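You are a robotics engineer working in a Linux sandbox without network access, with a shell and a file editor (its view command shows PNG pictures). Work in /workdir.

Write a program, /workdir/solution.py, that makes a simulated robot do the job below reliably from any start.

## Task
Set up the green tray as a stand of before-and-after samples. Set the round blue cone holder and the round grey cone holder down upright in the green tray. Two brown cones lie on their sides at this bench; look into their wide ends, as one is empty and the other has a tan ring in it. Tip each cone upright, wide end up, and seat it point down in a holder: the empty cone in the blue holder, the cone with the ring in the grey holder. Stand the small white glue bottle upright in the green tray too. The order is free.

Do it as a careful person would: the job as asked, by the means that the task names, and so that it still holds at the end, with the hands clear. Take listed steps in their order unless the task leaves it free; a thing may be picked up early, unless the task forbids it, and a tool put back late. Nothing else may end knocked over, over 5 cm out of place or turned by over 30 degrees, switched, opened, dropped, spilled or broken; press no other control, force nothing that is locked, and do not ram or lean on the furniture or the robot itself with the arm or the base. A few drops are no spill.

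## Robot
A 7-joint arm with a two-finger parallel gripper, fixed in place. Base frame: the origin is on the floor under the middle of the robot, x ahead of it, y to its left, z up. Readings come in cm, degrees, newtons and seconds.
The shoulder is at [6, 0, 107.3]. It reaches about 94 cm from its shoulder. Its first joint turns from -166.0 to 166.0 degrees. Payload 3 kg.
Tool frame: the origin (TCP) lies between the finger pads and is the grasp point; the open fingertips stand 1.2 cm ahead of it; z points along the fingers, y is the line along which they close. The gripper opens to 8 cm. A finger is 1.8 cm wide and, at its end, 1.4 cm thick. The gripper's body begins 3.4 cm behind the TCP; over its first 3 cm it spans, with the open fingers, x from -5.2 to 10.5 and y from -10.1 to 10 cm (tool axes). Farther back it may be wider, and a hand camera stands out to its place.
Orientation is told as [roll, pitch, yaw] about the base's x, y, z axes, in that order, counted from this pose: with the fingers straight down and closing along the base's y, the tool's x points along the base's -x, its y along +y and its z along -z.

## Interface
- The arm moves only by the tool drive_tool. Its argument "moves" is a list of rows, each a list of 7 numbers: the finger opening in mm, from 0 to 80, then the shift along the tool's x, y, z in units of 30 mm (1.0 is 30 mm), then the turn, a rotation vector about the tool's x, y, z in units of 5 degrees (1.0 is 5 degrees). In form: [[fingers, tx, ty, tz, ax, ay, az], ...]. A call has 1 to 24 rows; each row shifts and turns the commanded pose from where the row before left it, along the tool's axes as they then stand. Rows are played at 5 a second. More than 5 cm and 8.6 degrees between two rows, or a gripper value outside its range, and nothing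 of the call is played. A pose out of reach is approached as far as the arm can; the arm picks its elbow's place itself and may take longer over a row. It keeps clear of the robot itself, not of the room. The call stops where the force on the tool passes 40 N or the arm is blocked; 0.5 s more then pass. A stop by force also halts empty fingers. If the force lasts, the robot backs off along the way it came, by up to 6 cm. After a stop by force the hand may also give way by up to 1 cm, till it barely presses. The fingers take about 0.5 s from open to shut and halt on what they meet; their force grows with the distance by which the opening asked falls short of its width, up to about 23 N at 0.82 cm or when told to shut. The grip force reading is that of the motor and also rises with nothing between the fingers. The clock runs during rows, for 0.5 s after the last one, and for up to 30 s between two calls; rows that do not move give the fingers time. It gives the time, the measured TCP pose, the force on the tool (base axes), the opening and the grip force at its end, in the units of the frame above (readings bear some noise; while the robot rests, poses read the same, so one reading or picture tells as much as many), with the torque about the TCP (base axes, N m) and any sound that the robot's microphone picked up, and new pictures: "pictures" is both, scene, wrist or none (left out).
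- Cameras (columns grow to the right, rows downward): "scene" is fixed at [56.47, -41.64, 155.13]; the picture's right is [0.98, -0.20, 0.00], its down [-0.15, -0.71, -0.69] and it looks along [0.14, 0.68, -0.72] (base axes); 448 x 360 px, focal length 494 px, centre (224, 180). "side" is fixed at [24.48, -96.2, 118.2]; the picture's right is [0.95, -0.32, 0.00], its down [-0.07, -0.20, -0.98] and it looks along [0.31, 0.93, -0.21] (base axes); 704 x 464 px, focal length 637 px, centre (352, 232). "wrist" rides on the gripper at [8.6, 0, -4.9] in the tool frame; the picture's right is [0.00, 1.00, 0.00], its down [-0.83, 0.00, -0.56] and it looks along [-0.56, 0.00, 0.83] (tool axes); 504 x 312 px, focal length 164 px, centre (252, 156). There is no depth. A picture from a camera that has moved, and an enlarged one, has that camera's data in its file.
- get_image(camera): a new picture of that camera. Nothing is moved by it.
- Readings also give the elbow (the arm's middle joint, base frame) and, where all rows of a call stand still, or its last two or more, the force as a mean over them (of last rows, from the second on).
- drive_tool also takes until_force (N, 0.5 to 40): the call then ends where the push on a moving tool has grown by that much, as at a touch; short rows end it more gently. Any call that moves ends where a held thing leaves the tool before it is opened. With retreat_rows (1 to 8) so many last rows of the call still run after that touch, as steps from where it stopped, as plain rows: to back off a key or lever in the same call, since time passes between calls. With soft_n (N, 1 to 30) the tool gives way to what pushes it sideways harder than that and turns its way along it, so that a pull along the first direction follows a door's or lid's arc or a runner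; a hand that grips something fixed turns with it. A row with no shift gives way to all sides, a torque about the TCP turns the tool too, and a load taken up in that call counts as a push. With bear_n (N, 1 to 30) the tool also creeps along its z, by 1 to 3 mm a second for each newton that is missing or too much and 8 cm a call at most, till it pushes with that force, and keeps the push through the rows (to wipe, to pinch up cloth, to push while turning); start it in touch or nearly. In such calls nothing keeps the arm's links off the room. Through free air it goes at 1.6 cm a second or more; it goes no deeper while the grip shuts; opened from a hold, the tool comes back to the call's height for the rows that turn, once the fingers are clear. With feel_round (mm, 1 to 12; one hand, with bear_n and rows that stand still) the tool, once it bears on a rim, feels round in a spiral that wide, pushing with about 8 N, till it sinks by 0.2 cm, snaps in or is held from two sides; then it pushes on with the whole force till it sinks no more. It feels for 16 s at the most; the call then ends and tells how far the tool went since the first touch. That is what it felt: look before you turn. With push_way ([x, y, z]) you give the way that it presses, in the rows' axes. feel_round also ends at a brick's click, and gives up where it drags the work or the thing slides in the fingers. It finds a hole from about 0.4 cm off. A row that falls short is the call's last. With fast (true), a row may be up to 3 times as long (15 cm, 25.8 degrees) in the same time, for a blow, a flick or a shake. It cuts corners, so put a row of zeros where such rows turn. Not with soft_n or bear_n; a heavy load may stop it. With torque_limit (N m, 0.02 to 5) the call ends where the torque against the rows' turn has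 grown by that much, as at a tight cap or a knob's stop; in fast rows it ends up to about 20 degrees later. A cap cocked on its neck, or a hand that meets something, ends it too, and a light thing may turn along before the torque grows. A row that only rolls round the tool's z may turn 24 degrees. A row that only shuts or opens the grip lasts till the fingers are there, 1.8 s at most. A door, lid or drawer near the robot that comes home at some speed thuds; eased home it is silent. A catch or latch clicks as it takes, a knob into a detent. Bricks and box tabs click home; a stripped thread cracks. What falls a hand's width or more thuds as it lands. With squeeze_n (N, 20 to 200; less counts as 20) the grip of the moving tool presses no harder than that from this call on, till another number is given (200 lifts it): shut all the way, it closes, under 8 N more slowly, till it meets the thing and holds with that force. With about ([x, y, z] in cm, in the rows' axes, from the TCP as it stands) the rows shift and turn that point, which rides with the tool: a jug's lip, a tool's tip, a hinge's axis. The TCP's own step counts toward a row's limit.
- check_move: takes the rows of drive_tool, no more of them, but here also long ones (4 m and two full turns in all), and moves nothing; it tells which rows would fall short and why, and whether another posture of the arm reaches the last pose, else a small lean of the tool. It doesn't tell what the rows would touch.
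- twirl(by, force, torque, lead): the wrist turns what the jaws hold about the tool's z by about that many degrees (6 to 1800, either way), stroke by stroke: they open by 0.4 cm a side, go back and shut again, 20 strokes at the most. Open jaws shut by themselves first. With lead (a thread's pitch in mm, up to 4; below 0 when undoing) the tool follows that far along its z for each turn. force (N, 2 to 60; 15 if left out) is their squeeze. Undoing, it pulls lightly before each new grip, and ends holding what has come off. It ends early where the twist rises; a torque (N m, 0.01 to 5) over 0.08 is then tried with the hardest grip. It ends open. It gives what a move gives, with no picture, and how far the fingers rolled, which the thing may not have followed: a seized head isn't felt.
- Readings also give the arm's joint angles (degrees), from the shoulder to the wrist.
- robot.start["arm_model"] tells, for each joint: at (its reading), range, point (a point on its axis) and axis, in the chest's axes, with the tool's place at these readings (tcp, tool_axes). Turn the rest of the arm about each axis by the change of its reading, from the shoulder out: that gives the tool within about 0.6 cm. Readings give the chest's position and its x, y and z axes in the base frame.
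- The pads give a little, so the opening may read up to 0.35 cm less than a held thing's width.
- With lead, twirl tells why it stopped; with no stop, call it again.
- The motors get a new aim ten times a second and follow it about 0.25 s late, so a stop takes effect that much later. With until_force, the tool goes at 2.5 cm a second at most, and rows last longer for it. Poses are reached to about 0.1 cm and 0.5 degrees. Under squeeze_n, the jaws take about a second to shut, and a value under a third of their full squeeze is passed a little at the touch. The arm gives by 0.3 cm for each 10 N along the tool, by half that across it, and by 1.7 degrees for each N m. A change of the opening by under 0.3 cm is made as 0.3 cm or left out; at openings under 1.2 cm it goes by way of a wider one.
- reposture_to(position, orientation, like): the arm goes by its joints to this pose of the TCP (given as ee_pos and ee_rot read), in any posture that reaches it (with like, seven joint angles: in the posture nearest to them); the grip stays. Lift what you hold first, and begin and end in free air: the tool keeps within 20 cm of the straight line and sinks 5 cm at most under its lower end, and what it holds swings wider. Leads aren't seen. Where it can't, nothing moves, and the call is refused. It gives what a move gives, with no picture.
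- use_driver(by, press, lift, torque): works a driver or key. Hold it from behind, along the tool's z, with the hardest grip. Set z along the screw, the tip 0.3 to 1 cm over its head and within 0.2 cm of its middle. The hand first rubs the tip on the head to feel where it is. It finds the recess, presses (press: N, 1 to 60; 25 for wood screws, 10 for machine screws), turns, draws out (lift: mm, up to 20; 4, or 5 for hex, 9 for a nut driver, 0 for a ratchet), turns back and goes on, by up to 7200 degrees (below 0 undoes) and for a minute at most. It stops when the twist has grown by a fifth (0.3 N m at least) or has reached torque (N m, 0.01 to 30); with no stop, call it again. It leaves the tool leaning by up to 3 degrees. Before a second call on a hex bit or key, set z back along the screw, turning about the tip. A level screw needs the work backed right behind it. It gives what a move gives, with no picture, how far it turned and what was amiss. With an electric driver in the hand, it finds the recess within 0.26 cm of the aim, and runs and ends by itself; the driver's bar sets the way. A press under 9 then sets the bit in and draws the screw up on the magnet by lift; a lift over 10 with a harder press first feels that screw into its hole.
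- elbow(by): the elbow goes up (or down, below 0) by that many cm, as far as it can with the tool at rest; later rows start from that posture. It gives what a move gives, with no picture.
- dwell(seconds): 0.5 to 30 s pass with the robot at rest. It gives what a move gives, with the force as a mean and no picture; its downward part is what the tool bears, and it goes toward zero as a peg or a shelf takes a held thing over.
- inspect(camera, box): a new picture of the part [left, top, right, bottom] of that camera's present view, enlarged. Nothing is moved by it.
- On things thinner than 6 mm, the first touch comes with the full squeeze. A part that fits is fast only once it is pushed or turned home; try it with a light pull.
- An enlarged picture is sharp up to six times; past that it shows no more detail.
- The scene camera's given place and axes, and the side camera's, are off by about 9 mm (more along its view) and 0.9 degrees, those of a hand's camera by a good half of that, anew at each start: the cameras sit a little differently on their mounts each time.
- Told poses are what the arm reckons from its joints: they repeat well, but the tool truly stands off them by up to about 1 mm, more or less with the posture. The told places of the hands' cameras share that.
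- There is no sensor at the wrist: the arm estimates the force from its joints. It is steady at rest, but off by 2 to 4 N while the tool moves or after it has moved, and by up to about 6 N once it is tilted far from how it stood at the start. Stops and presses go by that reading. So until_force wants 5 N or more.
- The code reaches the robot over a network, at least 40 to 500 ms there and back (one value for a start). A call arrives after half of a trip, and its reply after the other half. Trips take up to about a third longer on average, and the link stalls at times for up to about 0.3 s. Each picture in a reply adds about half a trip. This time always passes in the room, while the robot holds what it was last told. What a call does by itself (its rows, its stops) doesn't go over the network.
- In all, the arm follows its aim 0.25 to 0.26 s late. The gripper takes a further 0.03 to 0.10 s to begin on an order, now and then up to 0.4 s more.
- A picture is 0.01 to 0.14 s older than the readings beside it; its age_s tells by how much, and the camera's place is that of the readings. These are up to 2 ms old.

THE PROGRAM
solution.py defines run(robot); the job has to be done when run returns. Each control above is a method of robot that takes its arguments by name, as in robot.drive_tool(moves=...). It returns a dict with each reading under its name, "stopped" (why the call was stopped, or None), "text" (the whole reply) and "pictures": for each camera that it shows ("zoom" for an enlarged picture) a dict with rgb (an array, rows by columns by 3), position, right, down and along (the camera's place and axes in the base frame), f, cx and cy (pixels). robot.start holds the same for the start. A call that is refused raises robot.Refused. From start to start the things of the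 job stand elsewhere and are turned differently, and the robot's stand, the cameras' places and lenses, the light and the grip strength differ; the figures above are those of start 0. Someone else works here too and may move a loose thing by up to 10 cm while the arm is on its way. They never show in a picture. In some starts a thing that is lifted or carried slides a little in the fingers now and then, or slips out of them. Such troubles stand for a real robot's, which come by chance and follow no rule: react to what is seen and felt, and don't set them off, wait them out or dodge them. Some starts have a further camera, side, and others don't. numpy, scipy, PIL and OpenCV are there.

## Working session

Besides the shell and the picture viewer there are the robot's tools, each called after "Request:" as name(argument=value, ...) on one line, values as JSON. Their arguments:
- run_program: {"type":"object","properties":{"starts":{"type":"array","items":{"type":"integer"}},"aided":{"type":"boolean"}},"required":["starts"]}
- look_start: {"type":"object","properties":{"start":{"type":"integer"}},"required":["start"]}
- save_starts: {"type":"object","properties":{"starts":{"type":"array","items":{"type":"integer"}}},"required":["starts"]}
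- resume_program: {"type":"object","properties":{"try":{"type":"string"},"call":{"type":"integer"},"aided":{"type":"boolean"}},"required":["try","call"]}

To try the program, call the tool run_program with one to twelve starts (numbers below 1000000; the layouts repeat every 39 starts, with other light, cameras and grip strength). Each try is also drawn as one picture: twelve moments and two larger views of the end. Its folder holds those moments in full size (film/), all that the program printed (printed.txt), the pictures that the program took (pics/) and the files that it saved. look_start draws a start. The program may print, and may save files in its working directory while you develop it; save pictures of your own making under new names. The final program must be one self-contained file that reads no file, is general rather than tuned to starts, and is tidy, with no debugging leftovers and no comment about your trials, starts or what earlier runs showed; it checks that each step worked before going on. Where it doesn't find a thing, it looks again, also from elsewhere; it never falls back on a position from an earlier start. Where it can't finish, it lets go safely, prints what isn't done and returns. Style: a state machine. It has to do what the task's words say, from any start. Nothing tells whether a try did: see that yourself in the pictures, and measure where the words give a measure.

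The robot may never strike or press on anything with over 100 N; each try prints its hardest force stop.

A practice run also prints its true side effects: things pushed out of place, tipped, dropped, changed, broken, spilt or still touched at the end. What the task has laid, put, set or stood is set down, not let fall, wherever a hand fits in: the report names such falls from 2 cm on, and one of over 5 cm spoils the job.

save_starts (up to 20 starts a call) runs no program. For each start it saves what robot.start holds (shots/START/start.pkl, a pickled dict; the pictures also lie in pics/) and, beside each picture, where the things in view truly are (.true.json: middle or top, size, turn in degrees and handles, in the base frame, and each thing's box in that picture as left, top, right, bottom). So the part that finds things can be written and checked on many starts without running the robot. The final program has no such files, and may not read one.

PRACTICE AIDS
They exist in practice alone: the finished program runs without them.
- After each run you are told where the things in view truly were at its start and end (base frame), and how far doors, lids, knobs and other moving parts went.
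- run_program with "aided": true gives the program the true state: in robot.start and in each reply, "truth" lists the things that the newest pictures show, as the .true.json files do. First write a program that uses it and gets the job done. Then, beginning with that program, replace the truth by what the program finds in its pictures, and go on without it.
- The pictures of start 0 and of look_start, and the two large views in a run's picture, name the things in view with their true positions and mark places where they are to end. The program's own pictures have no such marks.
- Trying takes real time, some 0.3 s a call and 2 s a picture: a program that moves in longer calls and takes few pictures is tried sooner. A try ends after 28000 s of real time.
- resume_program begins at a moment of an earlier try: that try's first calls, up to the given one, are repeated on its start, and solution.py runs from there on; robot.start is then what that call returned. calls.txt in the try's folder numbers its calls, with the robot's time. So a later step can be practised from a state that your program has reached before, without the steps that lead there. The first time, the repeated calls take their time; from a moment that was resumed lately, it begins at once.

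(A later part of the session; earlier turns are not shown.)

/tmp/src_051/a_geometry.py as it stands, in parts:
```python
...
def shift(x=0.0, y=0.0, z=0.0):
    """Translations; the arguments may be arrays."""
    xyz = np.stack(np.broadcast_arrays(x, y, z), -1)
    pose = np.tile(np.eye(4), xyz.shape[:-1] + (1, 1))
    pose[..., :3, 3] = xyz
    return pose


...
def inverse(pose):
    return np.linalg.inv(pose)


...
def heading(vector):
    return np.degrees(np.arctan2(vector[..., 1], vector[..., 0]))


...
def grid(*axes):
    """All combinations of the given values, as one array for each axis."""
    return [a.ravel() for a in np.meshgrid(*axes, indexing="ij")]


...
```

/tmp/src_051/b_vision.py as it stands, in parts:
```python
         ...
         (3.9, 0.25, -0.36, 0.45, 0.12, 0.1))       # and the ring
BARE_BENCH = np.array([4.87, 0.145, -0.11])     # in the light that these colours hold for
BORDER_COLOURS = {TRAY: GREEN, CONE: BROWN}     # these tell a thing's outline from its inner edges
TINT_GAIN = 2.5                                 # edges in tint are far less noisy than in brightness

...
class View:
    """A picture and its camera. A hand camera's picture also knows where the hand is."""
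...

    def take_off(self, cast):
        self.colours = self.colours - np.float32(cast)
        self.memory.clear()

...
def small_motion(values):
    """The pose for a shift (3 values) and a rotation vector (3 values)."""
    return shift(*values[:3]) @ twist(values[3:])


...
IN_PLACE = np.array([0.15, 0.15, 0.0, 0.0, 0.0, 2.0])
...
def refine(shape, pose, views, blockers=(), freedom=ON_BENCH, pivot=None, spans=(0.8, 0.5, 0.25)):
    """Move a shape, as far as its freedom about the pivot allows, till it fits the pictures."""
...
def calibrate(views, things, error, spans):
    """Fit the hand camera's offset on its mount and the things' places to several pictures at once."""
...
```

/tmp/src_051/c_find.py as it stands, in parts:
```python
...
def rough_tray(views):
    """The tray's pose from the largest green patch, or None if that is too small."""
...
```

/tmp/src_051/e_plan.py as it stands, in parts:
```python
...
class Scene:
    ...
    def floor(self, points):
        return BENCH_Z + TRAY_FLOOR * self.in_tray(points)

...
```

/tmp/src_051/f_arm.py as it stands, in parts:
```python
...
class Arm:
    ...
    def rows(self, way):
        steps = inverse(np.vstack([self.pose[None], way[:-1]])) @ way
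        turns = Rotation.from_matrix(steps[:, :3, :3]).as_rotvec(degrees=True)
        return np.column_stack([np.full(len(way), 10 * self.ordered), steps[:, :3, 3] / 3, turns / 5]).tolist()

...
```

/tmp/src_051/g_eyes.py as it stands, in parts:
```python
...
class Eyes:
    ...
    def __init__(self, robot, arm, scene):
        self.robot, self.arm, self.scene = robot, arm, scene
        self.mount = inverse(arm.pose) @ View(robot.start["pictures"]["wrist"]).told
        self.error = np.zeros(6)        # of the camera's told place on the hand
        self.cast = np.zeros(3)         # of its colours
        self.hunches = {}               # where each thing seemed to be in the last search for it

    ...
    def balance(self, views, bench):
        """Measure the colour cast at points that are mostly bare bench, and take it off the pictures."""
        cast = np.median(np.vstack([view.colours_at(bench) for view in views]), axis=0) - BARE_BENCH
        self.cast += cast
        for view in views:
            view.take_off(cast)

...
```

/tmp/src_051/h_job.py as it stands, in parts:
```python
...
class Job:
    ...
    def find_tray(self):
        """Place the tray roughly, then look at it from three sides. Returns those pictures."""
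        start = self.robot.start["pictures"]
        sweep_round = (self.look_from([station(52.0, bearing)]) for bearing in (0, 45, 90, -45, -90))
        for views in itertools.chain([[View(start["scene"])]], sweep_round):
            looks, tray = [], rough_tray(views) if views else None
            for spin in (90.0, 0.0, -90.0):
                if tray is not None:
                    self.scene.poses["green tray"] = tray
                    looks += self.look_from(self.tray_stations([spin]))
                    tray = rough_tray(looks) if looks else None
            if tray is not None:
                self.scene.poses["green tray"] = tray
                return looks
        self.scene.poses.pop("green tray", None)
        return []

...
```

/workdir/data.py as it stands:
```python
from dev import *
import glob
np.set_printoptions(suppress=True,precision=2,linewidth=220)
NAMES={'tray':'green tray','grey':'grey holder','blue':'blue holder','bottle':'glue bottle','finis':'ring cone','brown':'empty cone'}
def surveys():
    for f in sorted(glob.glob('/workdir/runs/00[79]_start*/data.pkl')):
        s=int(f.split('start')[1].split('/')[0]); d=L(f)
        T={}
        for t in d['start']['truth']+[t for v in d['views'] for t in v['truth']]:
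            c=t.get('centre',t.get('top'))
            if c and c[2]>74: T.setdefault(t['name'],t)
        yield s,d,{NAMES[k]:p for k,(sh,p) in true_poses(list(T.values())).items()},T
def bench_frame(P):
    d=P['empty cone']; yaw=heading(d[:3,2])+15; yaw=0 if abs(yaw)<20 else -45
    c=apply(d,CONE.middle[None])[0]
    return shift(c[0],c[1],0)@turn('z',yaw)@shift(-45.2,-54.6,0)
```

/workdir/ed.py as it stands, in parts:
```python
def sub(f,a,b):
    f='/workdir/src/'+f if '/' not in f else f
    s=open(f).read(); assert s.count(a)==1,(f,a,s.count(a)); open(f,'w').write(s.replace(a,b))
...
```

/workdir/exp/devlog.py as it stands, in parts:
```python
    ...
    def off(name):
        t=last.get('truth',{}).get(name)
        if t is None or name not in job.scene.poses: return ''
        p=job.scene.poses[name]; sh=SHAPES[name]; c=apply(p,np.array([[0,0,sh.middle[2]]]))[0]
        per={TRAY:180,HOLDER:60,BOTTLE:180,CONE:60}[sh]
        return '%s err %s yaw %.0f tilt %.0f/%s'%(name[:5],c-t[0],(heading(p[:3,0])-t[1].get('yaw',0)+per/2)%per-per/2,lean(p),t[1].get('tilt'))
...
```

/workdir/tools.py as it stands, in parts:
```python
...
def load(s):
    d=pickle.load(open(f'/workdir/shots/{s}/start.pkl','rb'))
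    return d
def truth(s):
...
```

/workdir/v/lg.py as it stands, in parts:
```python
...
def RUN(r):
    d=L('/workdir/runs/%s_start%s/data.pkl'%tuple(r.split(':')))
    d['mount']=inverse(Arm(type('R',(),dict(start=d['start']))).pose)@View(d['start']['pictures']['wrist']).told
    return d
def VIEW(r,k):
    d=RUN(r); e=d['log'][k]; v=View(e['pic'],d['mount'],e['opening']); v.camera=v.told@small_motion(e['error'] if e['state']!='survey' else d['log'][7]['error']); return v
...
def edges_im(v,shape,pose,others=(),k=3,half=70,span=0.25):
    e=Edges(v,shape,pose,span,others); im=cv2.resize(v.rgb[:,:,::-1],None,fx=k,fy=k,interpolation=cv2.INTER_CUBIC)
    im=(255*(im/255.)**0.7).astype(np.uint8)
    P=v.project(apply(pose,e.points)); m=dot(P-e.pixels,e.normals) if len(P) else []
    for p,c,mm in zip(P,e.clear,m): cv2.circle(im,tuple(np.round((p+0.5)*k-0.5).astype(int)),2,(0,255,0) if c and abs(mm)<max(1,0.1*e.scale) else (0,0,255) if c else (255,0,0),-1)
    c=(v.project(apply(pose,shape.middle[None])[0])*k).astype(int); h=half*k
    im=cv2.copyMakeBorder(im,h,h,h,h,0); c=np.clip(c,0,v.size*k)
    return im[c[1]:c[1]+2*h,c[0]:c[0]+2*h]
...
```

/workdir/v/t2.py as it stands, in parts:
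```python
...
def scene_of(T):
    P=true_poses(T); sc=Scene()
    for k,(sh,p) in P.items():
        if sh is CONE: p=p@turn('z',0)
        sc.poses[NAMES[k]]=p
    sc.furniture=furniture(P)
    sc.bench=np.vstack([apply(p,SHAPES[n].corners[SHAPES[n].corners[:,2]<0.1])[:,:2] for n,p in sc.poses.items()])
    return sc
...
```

```bash
cd /workdir && cat > /tmp/e5.py <<'E'
from ed import *
sub('b_vision.py','''BARE_BENCH = np.array([4.87, 0.145, -0.11])     # in the light that these colours hold for
''','''BARE_BENCH = np.array([4.87, 0.145, -0.11])     # in the light that these colours hold for
BENCH_AND_FLOOR = np.array([4.65, 0.08, -0.1])
''')
sub('b_vision.py','''    def take_off(self, cast):''','''    def rough_cast(self):
        """The colour cast, going by the brighter half of the picture, which is mostly bench and floor."""
        brightness = self.colours[..., 0]
        return np.median(self.colours[brightness >= np.median(brightness)], axis=0) - BENCH_AND_FLOOR

    def take_off(self, cast):''')
sub('g_eyes.py','''        self.mount = inverse(arm.pose) @ View(robot.start["pictures"]["wrist"]).told
        self.error = np.zeros(6)        # of the camera's told place on the hand
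        self.cast = np.zeros(3)         # of its colours
''','''        first = View(robot.start["pictures"]["wrist"])
        self.mount = inverse(arm.pose) @ first.told
        self.error = np.zeros(6)        # of the camera's told place on the hand
        self.cast = first.rough_cast()  # of its colours
''')
sub('g_eyes.py','"""Measure the colour cast at points that are mostly bare bench, and take it off the pictures."""','"""Measure what is left of the colour cast at points that are mostly bare bench, and take it off."""')
sub('h_job.py','''        start = self.robot.start["pictures"]
''','''        overview = View(self.robot.start["pictures"]["scene"])
        overview.take_off(overview.rough_cast())
''')
sub('h_job.py','[[View(start["scene"])]]','[[overview]]')
E
PYTHONPATH=. python /tmp/e5.py && bash mk.sh && cd v && export OMP_NUM_THREADS=1 OPENBLAS_NUM_THREADS=1 && cat > c3.py <<'E'
from lg import *
from t2 import scene_of,truth
import pickle
D=pickle.load(open('/tmp/first_pics.pkl','rb')); SC={}; rows=[]
for s,d in sorted(D.items()):
    if s%39 not in SC: SC[s%39]=scene_of(truth(s%39))
    T=SC[s%39].poses['green tray']; row=[s]
    for bal in (0,1):
        o=View(d['start']['scene']); w=View(d['pics'][0],d['mount'])
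        if bal: o.take_off(o.rough_cast()); w.take_off(View(d['start']['wrist']).rough_cast())
        for v in (o,w):
            t=rough_tray([v]); row.append(99 if t is None else np.linalg.norm((t-T)[:3,3]))
    rows.append(row)
R=np.array(rows); print('none',(R[:,1:]==99).sum(0),'>6',(R[:,1:]>6).sum(0),'>3',(R[:,1:]>3).sum(0),'median',np.median(R[:,1:],0)); print(R[(R[:,1:]>6).any(1)])
E
python c3.py; cd ..; bash v/show.sh runs/053_start400/dev.txt 118 | grep -v -E "^(carry -> PLACE|place -> PLAN| slid 0\.[0-4])" | sed -E 's/ M[0-9]+\/[0-9]+//; s/ pic=[0-9]+//' | tail -n +9
```

```text
none [1 1 0 0] >6 [7 1 3 0] >3 [18  3 11  1] median [1.9  0.85 1.8  0.85]
[[ 23.     6.16   0.76   6.16   1.08]
 [130.     7.72   1.     1.8    0.5 ]
 [132.    99.     3.     1.08   3.  ]
 [134.     7.91   1.41   0.71   1.41]
 [361.    10.37   1.42   7.04   1.42]
 [388.    10.01   1.     0.5    1.12]
 [398.     0.83  99.     0.83   0.29]
 [400.     7.09   1.27   6.78   1.27]]
 glue bottle [56.19 72.95 80.4 ] 
identify -> PLAN
plan -> APPROACH grey holder final=1 | r66.8 a66 z78.9 tilt24 to113 | r81.0 a90 z79.3 tilt24 to60
 track grey holder GONE 
grasp -> PLAN
plan -> SEARCH grey holder final=1 | r66.5 a66 z78.9 tilt24 to113 | r81.0 a90 z79.3 tilt24 to60
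search -> PLAN
plan -> APPROACH grey holder final=1 | r66.7 a66 z78.9 tilt24 to111 | r81.0 a90 z79.3 tilt24 to60
 slid 0.58 0.0
plan -> APPROACH ring cone final=1 | r76.2 a82 z79.8 tilt39 to-27 | r80.7 a89 z85.9 tilt40 to62
 track blue holder GONE 
grasp -> PLAN
plan -> SEARCH ring cone final=1 | r76.0 a82 z79.8 tilt39 to-29 | r80.7 a89 z85.9 tilt40 to62
search -> PLAN
plan -> APPROACH ring cone final=0 | r76.2 a83 z79.8 tilt28 to-84 | r64.9 a62 z79.4 tilt28 to-34
 track grey holder HIDDEN 
plan -> APPROACH ring cone final=1 | r65.0 a62 z79.4 tilt34 to10 | r80.6 a89 z85.8 tilt48 to62
 slid 0.73 1.3
 track grey holder HIDDEN 
plan -> APPROACH glue bottle final=1 | r88.3 a56 z79.3 tilt40 to-9 | r72.9 a86 z79.7 tilt40 to15
 travel FAILED r81.3 a56 z87.7 tilt40 to-9 from r77.3 a84 z93.1 tilt48 to66
approach -> PLAN
plan -> APPROACH glue bottle final=1 | r88.3 a55 z79.3 tilt48 to36 | r73.1 a85 z79.7 tilt48 to90
 slid 2.03 1.9
plan -> APPROACH blue holder final=1 | r81.1 a63 z78.7 tilt12 to16 | r64.9 a85 z79.1 tilt12 to0
 track blue holder GONE 
grasp -> PLAN
plan -> SEARCH blue holder final=1 | r81.1 a63 z78.7 tilt12 to16 | r64.9 a85 z79.1 tilt12 to0
search -> PLAN
plan -> APPROACH blue holder final=1 | r81.1 a63 z78.7 tilt12 to18 | r64.9 a85 z79.1 tilt12 to0
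 track blue holder GONE 
grasp -> PLAN
plan -> SEARCH blue holder final=1 | r81.1 a63 z78.7 tilt12 to18 | r64.9 a85 z79.1 tilt12 to0
search -> PLAN
plan -> APPROACH blue holder final=1 | r81.1 a63 z78.7 tilt12 to17 | r64.9 a85 z79.1 tilt12 to0
 slid 0.75 0.0
 track green tray GONE 
plan -> SEARCH blue holder final=0 | r81.4 a63 z78.7 tilt12 to17 | r81.4 a63 z78.3 tilt12 to17
search -> PLAN
plan -> APPROACH blue holder final=1 | r81.2 a63 z78.7 tilt12 to-42 | r64.3 a85 z79.1 tilt12 to0
 slid 0.71 0.0
plan -> APPROACH empty cone final=1 | r72.5 a53 z79.4 tilt45 to90 | r63.5 a85 z85.9 tilt32 to0
plan -> REVIEW 
review -> PLAN
plan -> LEAVE 
leave -> None 
```

```bash
cd /workdir && grep -A6 -E "^(survey|identify)" runs/053_start400/dev.txt | cut -c1-110 | head -15; cd v; export OMP_NUM_THREADS=1 OPENBLAS_NUM_THREADS=1; cat > c4.py <<'E'
from lg import *
r=sys.argv[1]; d=RUN(r); ims=[]
for k,e in enumerate(d['log']):
    if e['state']=='grasp' and len(ims)<8:
        v=VIEW(r,k); n=e['move']['name']; P=e['poses']
        if 'blue' not in n and 'grey' not in n: continue
        others=[(SHAPES[m],p) for m,p in P.items() if m!=n]
        f=refine(HOLDER,P[n],[v],others,ON_BENCH); print(k,n,'support %.2f share %.2f grain %.2f'%(f.support,f.share,v.grain),(f.pose-P[n])[:2,3])
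        ims.append(edges_im(v,HOLDER,f.pose,others,k=2,half=75))
ims+=[0*ims[0]]*(-len(ims)%4); cv2.imwrite('a.png',np.vstack([np.hstack(ims[i:i+4]) for i in range(0,len(ims),4)]))
E
python c4.py 053:400
```

```text
survey   -> IDENTIFY t=118 cpu=78.7 pic=20 M208/230 [-0.63  0.45 -0.05 -0.19  0.39 -0.6 ] 2639
      green tray [11.54 72.78 77.5 ] 
      blue holder [42.87 72.48 77.6 ] 
      first cone [17.35 79.9  77.15] 
      second cone [45.48 59.68 76.75] 
      grey holder [33.05 61.03 77.6 ] 
      glue bottle [56.19 72.95 80.4 ] 
--
identify -> PLAN     t=129 cpu=2.0 pic=22 M231/243 [-0.94  0.43  0.34 -0.05  0.76 -0.13] 2639
      green tray [11.63 72.88 77.5 ] 
      blue holder [42.7  72.43 77.6 ] 
      grey holder [33.04 61.   77.6 ] 
      glue bottle [56.05 72.95 80.4 ] 
      empty cone [45.17 59.82 76.75] 
      ring cone [17.51 79.88 77.15] 
23 grey holder support 0.47 share 1.00 grain 0.10 [ 0.15 -0.11]
27 grey holder support 0.50 share 1.00 grain 0.10 [ 0.16 -0.12]
51 blue holder support 0.40 share 1.00 grain 0.09 [ 0.03 -0.04]
55 blue holder support 0.38 share 1.00 grain 0.09 [ 0.11 -0.02]
59 blue holder support 0.39 share 1.00 grain 0.09 [-0.   -0.01]
67 blue holder support 0.56 share 1.00 grain 0.09 [ 0.35 -0.  ]
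```

View /workdir/v/a.png

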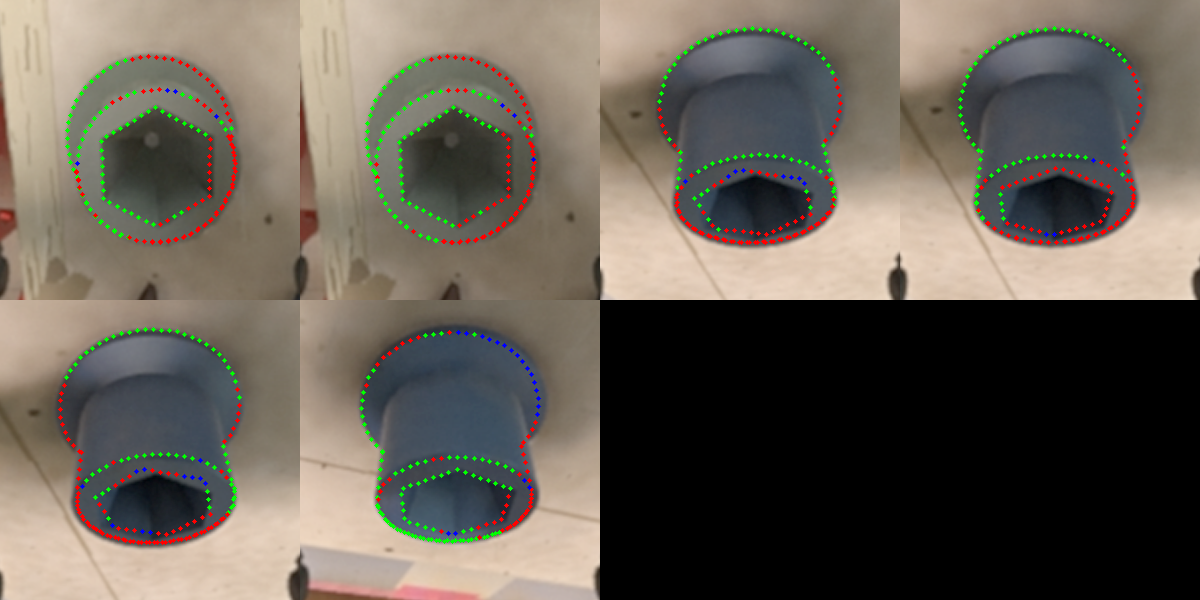

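```bash
cd /workdir && sed -n '/^def calibrate/,$p' src/b_vision.py; sed -n '/^class Edges/,/^def refine/p' src/b_vision.py; cd v; export OMP_NUM_THREADS=1 OPENBLAS_NUM_THREADS=1; cat > c5.py <<'E'
from lg import *
from t2 import scene_of,truth
r=sys.argv[1]; d=RUN(r); sc=scene_of(truth(int(r.split(':')[1])%39)); T=sc.poses['green tray']; print(T[:2,3])
vs=[VIEW(r,k) for k in range(3)]; cast=View(d['start']['pictures']['wrist']).rough_cast()
for v in vs: v.take_off(cast); v.camera=v.told
rough=rough_tray(vs); print('rough',rough[:2,3],heading(rough[:3,0]), 'used',d['log'][3]['error'],d['log'][3]['poses']['green tray'][:2,3])
res=[]
for guess in rough @ shift(*grid(*[[-1.3, -0.4, 0.4, 1.3]] * 2)):
    error,(tray,)=calibrate(vs,[(TRAY,guess)],np.zeros(6),(2.0,1.2,0.6,0.3))
    res.append((refine(TRAY,tray,vs,(),IN_PLACE,spans=(0.25,)).support,error,tray))
res.sort(key=lambda x:-x[0]); last=9
for s,e,t in res:
    if abs(s-last)>0.01: print('%.3f'%s,e,t[:2,3])
    last=s
ims=[]
for v in vs: v.camera=v.told@small_motion(d['log'][3]['error']); ims.append(cv2.resize(edges_im(v,TRAY,d['log'][3]['poses']['green tray'],k=2,half=130),(430,430)))
cv2.imwrite('a.png',np.hstack(ims))
E
python c5.py 053:400
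```

```text
def calibrate(views, things, error, spans):
    """Fit the hand camera's offset on its mount and the things' places to several pictures at once."""
    values = np.concatenate([error / CAMERA_PLAY, np.zeros(3 * len(things))])

    def placed(values):
        offset = small_motion(values[:6] * CAMERA_PLAY)
        for view in views:
            view.camera = view.told @ offset
        return [(shape, shift(x, y) @ shift(*pose[:3, 3]) @ turn("z", 10 * spin) @ shift(*-pose[:3, 3]) @ pose)
                for (shape, pose), (x, y, spin) in zip(things, values[6:].reshape(-1, 3))]

    def misses(values):
        now = placed(values)
        return np.concatenate([e.misses(now[k][1]) for k, e in edges])

    for span in spans:
        now = placed(values)
        edges = [(k, Edges(view, *thing, span, now[:k] + now[k + 1:]))
                 for k, thing in enumerate(now) for view in views]
        values = best_values(misses, values, max(0.6, 2 * span))
    return values[:6] * CAMERA_PLAY, [pose for _, pose in placed(values)]
class Edges:
    """The outline of a shape in a picture, and the sharpest edge within a span across it."""

    def __init__(self, view, shape, pose, span, blockers=()):
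        points, normals = outline(view, shape, pose)
        shown = view.shows(apply(pose, points), blockers)
        self.view, self.points, self.normals, self.share = view, points[shown], normals[shown], shown.mean()
        self.pixels = view.project(apply(pose, self.points))
        self.clear = np.zeros(len(self.points), bool)
        if shown.any():
            self.scale = view.scale(apply(pose, self.points).mean(0))
            self.snap(int(np.clip(span * self.scale, 3, 24)), BORDER_COLOURS.get(shape))

    def snap(self, half, colour):
        steps = np.arange(-half - 2, half + 3)
        across = self.pixels[:, None] + steps[:, None] * self.normals[:, None]
        tangents = (self.normals @ QUARTER_TURN)[:, None]
        profile = sum(cv2.remap(self.view.contrast, (across + k * tangents).astype(np.float32), None,
                                cv2.INTER_LINEAR) for k in (-1.5, 0.0, 1.5)) / 3
        slope = np.linalg.norm(profile[:, 2:] - profile[:, :-2], axis=-1) / 2
        left, middle, right = slope[:, :-2], slope[:, 1:-1], slope[:, 2:]
        peak = (middle >= left) & (middle >= right) & self.view.frames(across[:, 2:-2])
        merit = peak * np.sqrt(middle) * np.exp(-0.8 * (steps[2:-2] / half) ** 2)
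        if colour:
            likeness = self.view.colour_map(colour)[self.view.cells(across)]
            merit *= 0.2 + np.maximum(likeness[:, :-4] - likeness[:, 4:], 0.0)
        best = np.arange(len(merit)), merit.argmax(1)
        left, middle, right = left[best], middle[best], right[best]
        fraction = np.clip(0.5 * (right - left) / np.maximum(2 * middle - left - right, 1e-6), -0.5, 0.5)
        self.pixels = self.pixels + (steps[2:-2][best[1]] + fraction)[:, None] * self.normals
        self.clear = peak[best] & (middle > 1.5 * self.view.grain)

    def misses(self, pose):
        """How many pixels the outline at a pose lies off the clear edges."""
        return dot(self.view.project(apply(pose, self.points)) - self.pixels, self.normals)[self.clear]

    def hits(self, pose):
        return np.sum(np.abs(self.misses(pose)) < max(1.0, 0.1 * self.scale)) if self.clear.any() else 0


def small_motion(values):
    """The pose for a shift (3 values) and a rotation vector (3 values)."""
    return shift(*values[:3]) @ twist(values[3:])


# How freely a fitted thing may shift and turn, along and about the axes of its pivot.
ON_BENCH = np.array([3.0, 3.0, 0.0, 0.0, 0.0, 30.0])
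IN_FINGERS = {CONE: np.array([1.0, 0.1, 1.0, 2.0, 15.0, 2.0]),
              HOLDER: np.array([1.0, 0.1, 1.0, 0.0, 0.0, 0.0]),
              BOTTLE: np.array([1.0, 0.1, 1.0, 0.0, 2.0, 0.0])}
IN_PLACE = np.array([0.15, 0.15, 0.0, 0.0, 0.0, 2.0])
IN_SEAT = np.array([0.3, 0.3, 0.1, 1.0, 1.0, 15.0])
ASKEW = {"freedom": np.array([1.5, 1.5, 1.0, 12.0, 12.0, 20.0]), "spans": (1.5, 1.0, 0.5, 0.25)}
CAMERA_PLAY = np.array([0.5, 0.5, 1.0, 0.6, 0.6, 0.6])


def best_values(misses, values, tolerance):
    """Values near zero that make the misses small. Misses well over the tolerance count little."""
    def residuals(values):
        off = misses(values) / tolerance
        return np.concatenate([tolerance * np.sign(off) * np.sqrt(np.log1p(off ** 2)), 2.0 * values])

    return least_squares(residuals, values, max_nfev=8).x


@dataclass
class Fit:
    pose: np.ndarray
    support: float          # share of the shown outline that lies on an edge
    share: float            # how much of the outline the best picture shows
    count: int              # of the outline's points that show, in all pictures


def refine(shape, pose, views, blockers=(), freedom=ON_BENCH, pivot=None, spans=(0.8, 0.5, 0.25)):
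[11.9 72.4]
rough [11.5 72.5] 180.0 used [-0.33  0.38 -0.07 -0.26 -0.21 -0.14] [11.54 72.74]
0.856 [-0.32  0.39 -0.07 -0.25 -0.21 -0.17] [11.54 72.74]
0.835 [-0.23  0.06  0.63 -0.59 -0.29 -0.33] [11.83 72.41]
0.645 [-0.45  0.08 -0.22 -0.33 -0.05 -0.08] [12.02 72.73]
0.606 [-0.29 -0.21 -0.51  0.05 -0.37 -0.01] [10.61 72.77]
```

View /workdir/v/a.png

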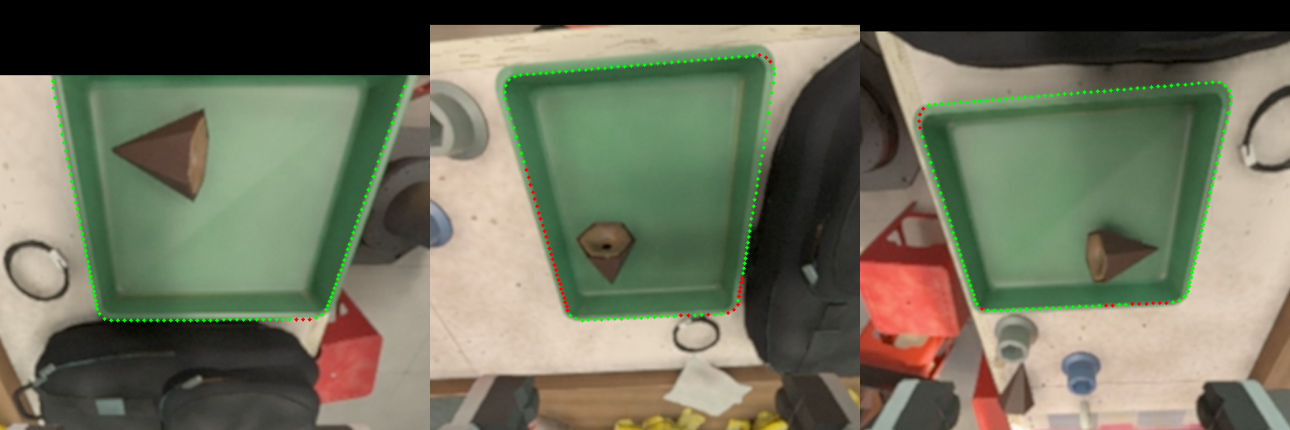

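```bash
cd /workdir && ls && wc -l src/*.py && cat mk.sh && cat src/g_eyes.py
```

```text
data.py
dev.py
ed.py
exp
mk.sh
mkr.sh
pics
runs
shots
solution.py
src
start0
tools.py
v
  272 src/a_geometry.py
  271 src/b_vision.py
  136 src/c_find.py
  206 src/d_reach.py
  448 src/e_plan.py
   93 src/f_arm.py
  150 src/g_eyes.py
  356 src/h_job.py
 1932 total
cd /workdir
if [ "$1" = final ]; then cat src/[a-z]_*.py > solution.py; else cat src/[a-z]_*.py exp/devlog.py > solution.py; fi
python -m pyflakes solution.py 2>/dev/null | grep -v "redefinition of unused 'run'"; python -c "import ast;ast.parse(open('solution.py').read())"


# ---------------------------------------------------------------- the hand camera

Sight = Enum("Sight", "SAME MOVED HIDDEN GONE")
CONVINCING = {TRAY: 0.5, HOLDER: 0.58, CONE: 0.66, BOTTLE: 0.55}    # outline support that counts as found
UNUSUAL = 0.08                                                      # more is asked of a disturbed thing
LOOKALIKE_TURNS = {TRAY: [0.0], HOLDER: [0.0, 20.0, -20.0], CONE: [0.0], BOTTLE: [0.0, 36.0, -36.0, 72.0, -72.0]}
MIDDLE_PART = np.array([0.18, 0.083, 0.82, 0.724])                  # of the picture, clear of the fingers


def tiles_round(point, reach):
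    tiles = bench_grid(6.0, BENCH_Z).reshape(-1, 3)
    return tiles[(np.linalg.norm((tiles - point)[:, :2], axis=1) < reach) & (np.abs(polar(tiles)[0] - 72) < 31)]


WHOLE_BENCH = tiles_round(SHOULDER, np.inf)


class Eyes:
    """Takes the hand camera's pictures and keeps the scene in step with them."""

    def __init__(self, robot, arm, scene):
        self.robot, self.arm, self.scene = robot, arm, scene
        first = View(robot.start["pictures"]["wrist"])
        self.mount = inverse(arm.pose) @ first.told
        self.error = np.zeros(6)        # of the camera's told place on the hand
        self.cast = first.rough_cast()  # of its colours
        self.hunches = {}               # where each thing seemed to be in the last search for it

    def look(self, enlarged=False):
        pictures = [self.robot.get_image(camera="wrist")["pictures"]["wrist"]]
        if enlarged:
            part = (MIDDLE_PART * np.tile(pictures[0]["rgb"].shape[1::-1], 2)).round().astype(int).tolist()
            pictures.append(self.robot.inspect(camera="wrist", box=part)["pictures"]["zoom"])
        views = [View(picture, self.mount, self.arm.opening) for picture in pictures]
        for view in views:
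            view.camera = view.told @ small_motion(self.error)
            view.take_off(self.cast)
        return views

    def balance(self, views, bench):
        """Measure what is left of the colour cast at points that are mostly bare bench, and take it off."""
        cast = np.median(np.vstack([view.colours_at(bench) for view in views]), axis=0) - BARE_BENCH
        self.cast += cast
        for view in views:
            view.take_off(cast)

    def calibrate(self, views, spans):
        self.error, poses = calibrate(views, self.scene.things(), self.error, spans)
        self.scene.poses.update(zip(list(self.scene.poses), poses))

    def calibrate_on_tray(self, views):
        """Calibrate from several guesses of the tray's place, since its parallel edges are easily confused."""
        results = []
        for guess in self.scene.poses["green tray"] @ shift(*grid(*[[-1.3, -0.4, 0.4, 1.3]] * 2)):
            error, (tray,) = calibrate(views, [(TRAY, guess)], self.error, (2.0, 1.2, 0.6, 0.3))
            results.append((refine(TRAY, tray, views, (), IN_PLACE, spans=(0.25,)).support, error, tray))
        _, self.error, self.scene.poses["green tray"] = max(results, key=lambda result: result[0])
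        self.calibrate(views, (0.3,))

    def find(self, name, views, tiles, doubt=0.0, disturbed=False):
        """Search the tiles for a thing, and note its pose if it is there beyond the doubt. A disturbed
        thing may have toppled or be leaning; a cone may also lie on top of something, or have been
        pushed aside in its holder."""
        scene, shape, holder = self.scene, SHAPES[name], SEATS.get(name)
        others = scene.things(name)
        sharp = sum(view.frames(view.project(tiles)) & (view.scale(tiles) > 2.4) for view in views)
        tiles = tiles[sharp >= len(views) / 3.5]

        def matches(rests, blockers=others, tiles=tiles, **fitting):
            return search(shape, COLOURS[name], rests, views, tiles, scene.floor, blockers, **fitting)

        unusual = matches(TOPPLED[shape]) if disturbed else []
        seats = [scene.poses[holder]] if holder in scene.poses else []
        if disturbed and holder:
            by_tray = tiles[np.linalg.norm(tiles - scene.middle("green tray"), axis=1) < 24.0]
            unusual += [fit for rests in PERCHED for fit in matches(rests, others, by_tray, **ASKEW)]
            seats += [scene.at_rest(holder, fit.pose) for fit in matches(SEATED, scene.things(name, holder))[:1]]
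        fits = matches(AS_FOUND[shape]) + [replace(fit, support=fit.support - UNUSUAL) for fit in unusual]
        for seat in seats:
            blockers = [*scene.things(name, holder), (HOLDER, seat)]
            seated = refine(CONE, seat @ shift(z=CONE_SEAT), views, blockers, IN_SEAT)
            if seated.share > 0.5:
                fits.append(replace(seated, support=self.support(name, seated, views)))
        fits.sort(key=lambda fit: -fit.support)
        self.hunches[name] = [fit.pose[:3, 3] for fit in fits if fit.support > 0.3]
        if fits and disturbed and len(views) > 1:
            leaning = refine(shape, fits[0].pose, views, others, **ASKEW)
            sunk = scene.headroom(name, leaning.pose) < -0.4
            if not sunk and fits[0].support + 0.15 < leaning.support < 2.5 * fits[0].support:
                fits[0] = replace(leaning, support=leaning.support - UNUSUAL)
        if not fits or fits[0].support < CONVINCING[shape] + doubt:
            return False
        scene.poses[name] = fits[0].pose
        if holder and lean(fits[0].pose) < 7 and not scene.is_done(name):
            scene.poses[holder] = scene.at_rest(holder, fits[0].pose)
        return True

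    def track(self, name, views, closely=False):
        """Check that a thing is where it was. If it is looked at closely, its pose is measured
        anew, and it is searched for round there if need be."""
        scene, shape = self.scene, SHAPES[name]
        pose, middle, others = scene.poses[name], scene.middle(name), scene.things(name)
        if min(np.linalg.norm(view.camera[:3, 3] - middle) for view in views) > 40.0:
            return Sight.HIDDEN
        unmoved = refine(shape, pose, views, others, IN_PLACE, spans=(0.35, 0.25))
        if unmoved.share < (0.25 if closely or shape is TRAY else 0.6):
            return Sight.HIDDEN
        if not closely and self.support(name, unmoved, views) > CONVINCING[shape] - 0.25:
            return Sight.SAME
        freedom = IN_SEAT if shape is CONE and lean(pose) < 30 else ON_BENCH
        starts = pose @ turn("z", LOOKALIKE_TURNS[shape] if lean(pose) < 30 else [0.0])
        fits = [refine(shape, start, views, others, freedom) for start in starts]
        best = max(fits + [replace(unmoved, support=unmoved.support - 0.03)], key=lambda fit: fit.support)
        if self.support(name, best, views) > CONVINCING[shape] - 0.1:
            scene.poses[name] = best.pose if closely else pose
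        elif shape is TRAY or not closely or not self.find(name, views, tiles_round(middle, 14.0), doubt=0.08):
            return Sight.GONE
        if not closely and np.linalg.norm(shape.middle_at(best.pose) - middle) > 1.5:
            return Sight.GONE
        return Sight.MOVED if np.linalg.norm(scene.middle(name) - middle) > 1.0 else Sight.SAME

    def support(self, name, fit, views):
        share = colour_share(SHAPES[name], COLOURS[name], fit.pose, views, self.scene.things(name))
        return fit.support * min(1.0, 0.4 + 2.0 * share)

    def grip_now(self, name, grip, views):
        """The grip as the pictures show it, if the thing has slid in the fingers."""
        shape, tool, others = SHAPES[name], views[0].tool, self.scene.things(name)
        unmoved, slid = 0.0, []
        for spin in turn("z", LOOKALIKE_TURNS[shape]):
            start = tool @ inverse(grip) @ spin
            fit = refine(shape, start, views, others, 0.1 * IN_FINGERS[shape], tool, (0.35, 0.25))
            unmoved = max(unmoved, fit.support)
            fit = refine(shape, start, views, others, IN_FINGERS[shape], tool, (1.2, 0.7, 0.35, 0.2))
            slid.append(replace(fit, pose=fit.pose @ inverse(spin)))
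        fit = max(slid, key=lambda fit: fit.support)
        return inverse(fit.pose) @ tool if fit.support > max(CONVINCING[shape] - 0.1, unmoved + 0.1) else grip

    def ring_evidence(self, name, views):
        """How light and how little red a cone's mouth is, or None if it doesn't show.
        It is above zero for the tan ring and below zero for the dark brown inside."""
        view, pose = views[0], self.scene.poses[name]
        mouth = apply(pose, oval(2.1, CONE_LENGTH - 0.2))
        colours = view.colours_at(mouth, self.scene.things(name))
        if len(colours) < 0.7 * len(mouth) or unit(view.camera[:3, 3] - mouth.mean(0)) @ pose[:3, 2] < 0.5:
            return None
        brightness, redness, _ = np.median(colours, axis=0)
        return brightness - 2.0 * redness - 2.2
```

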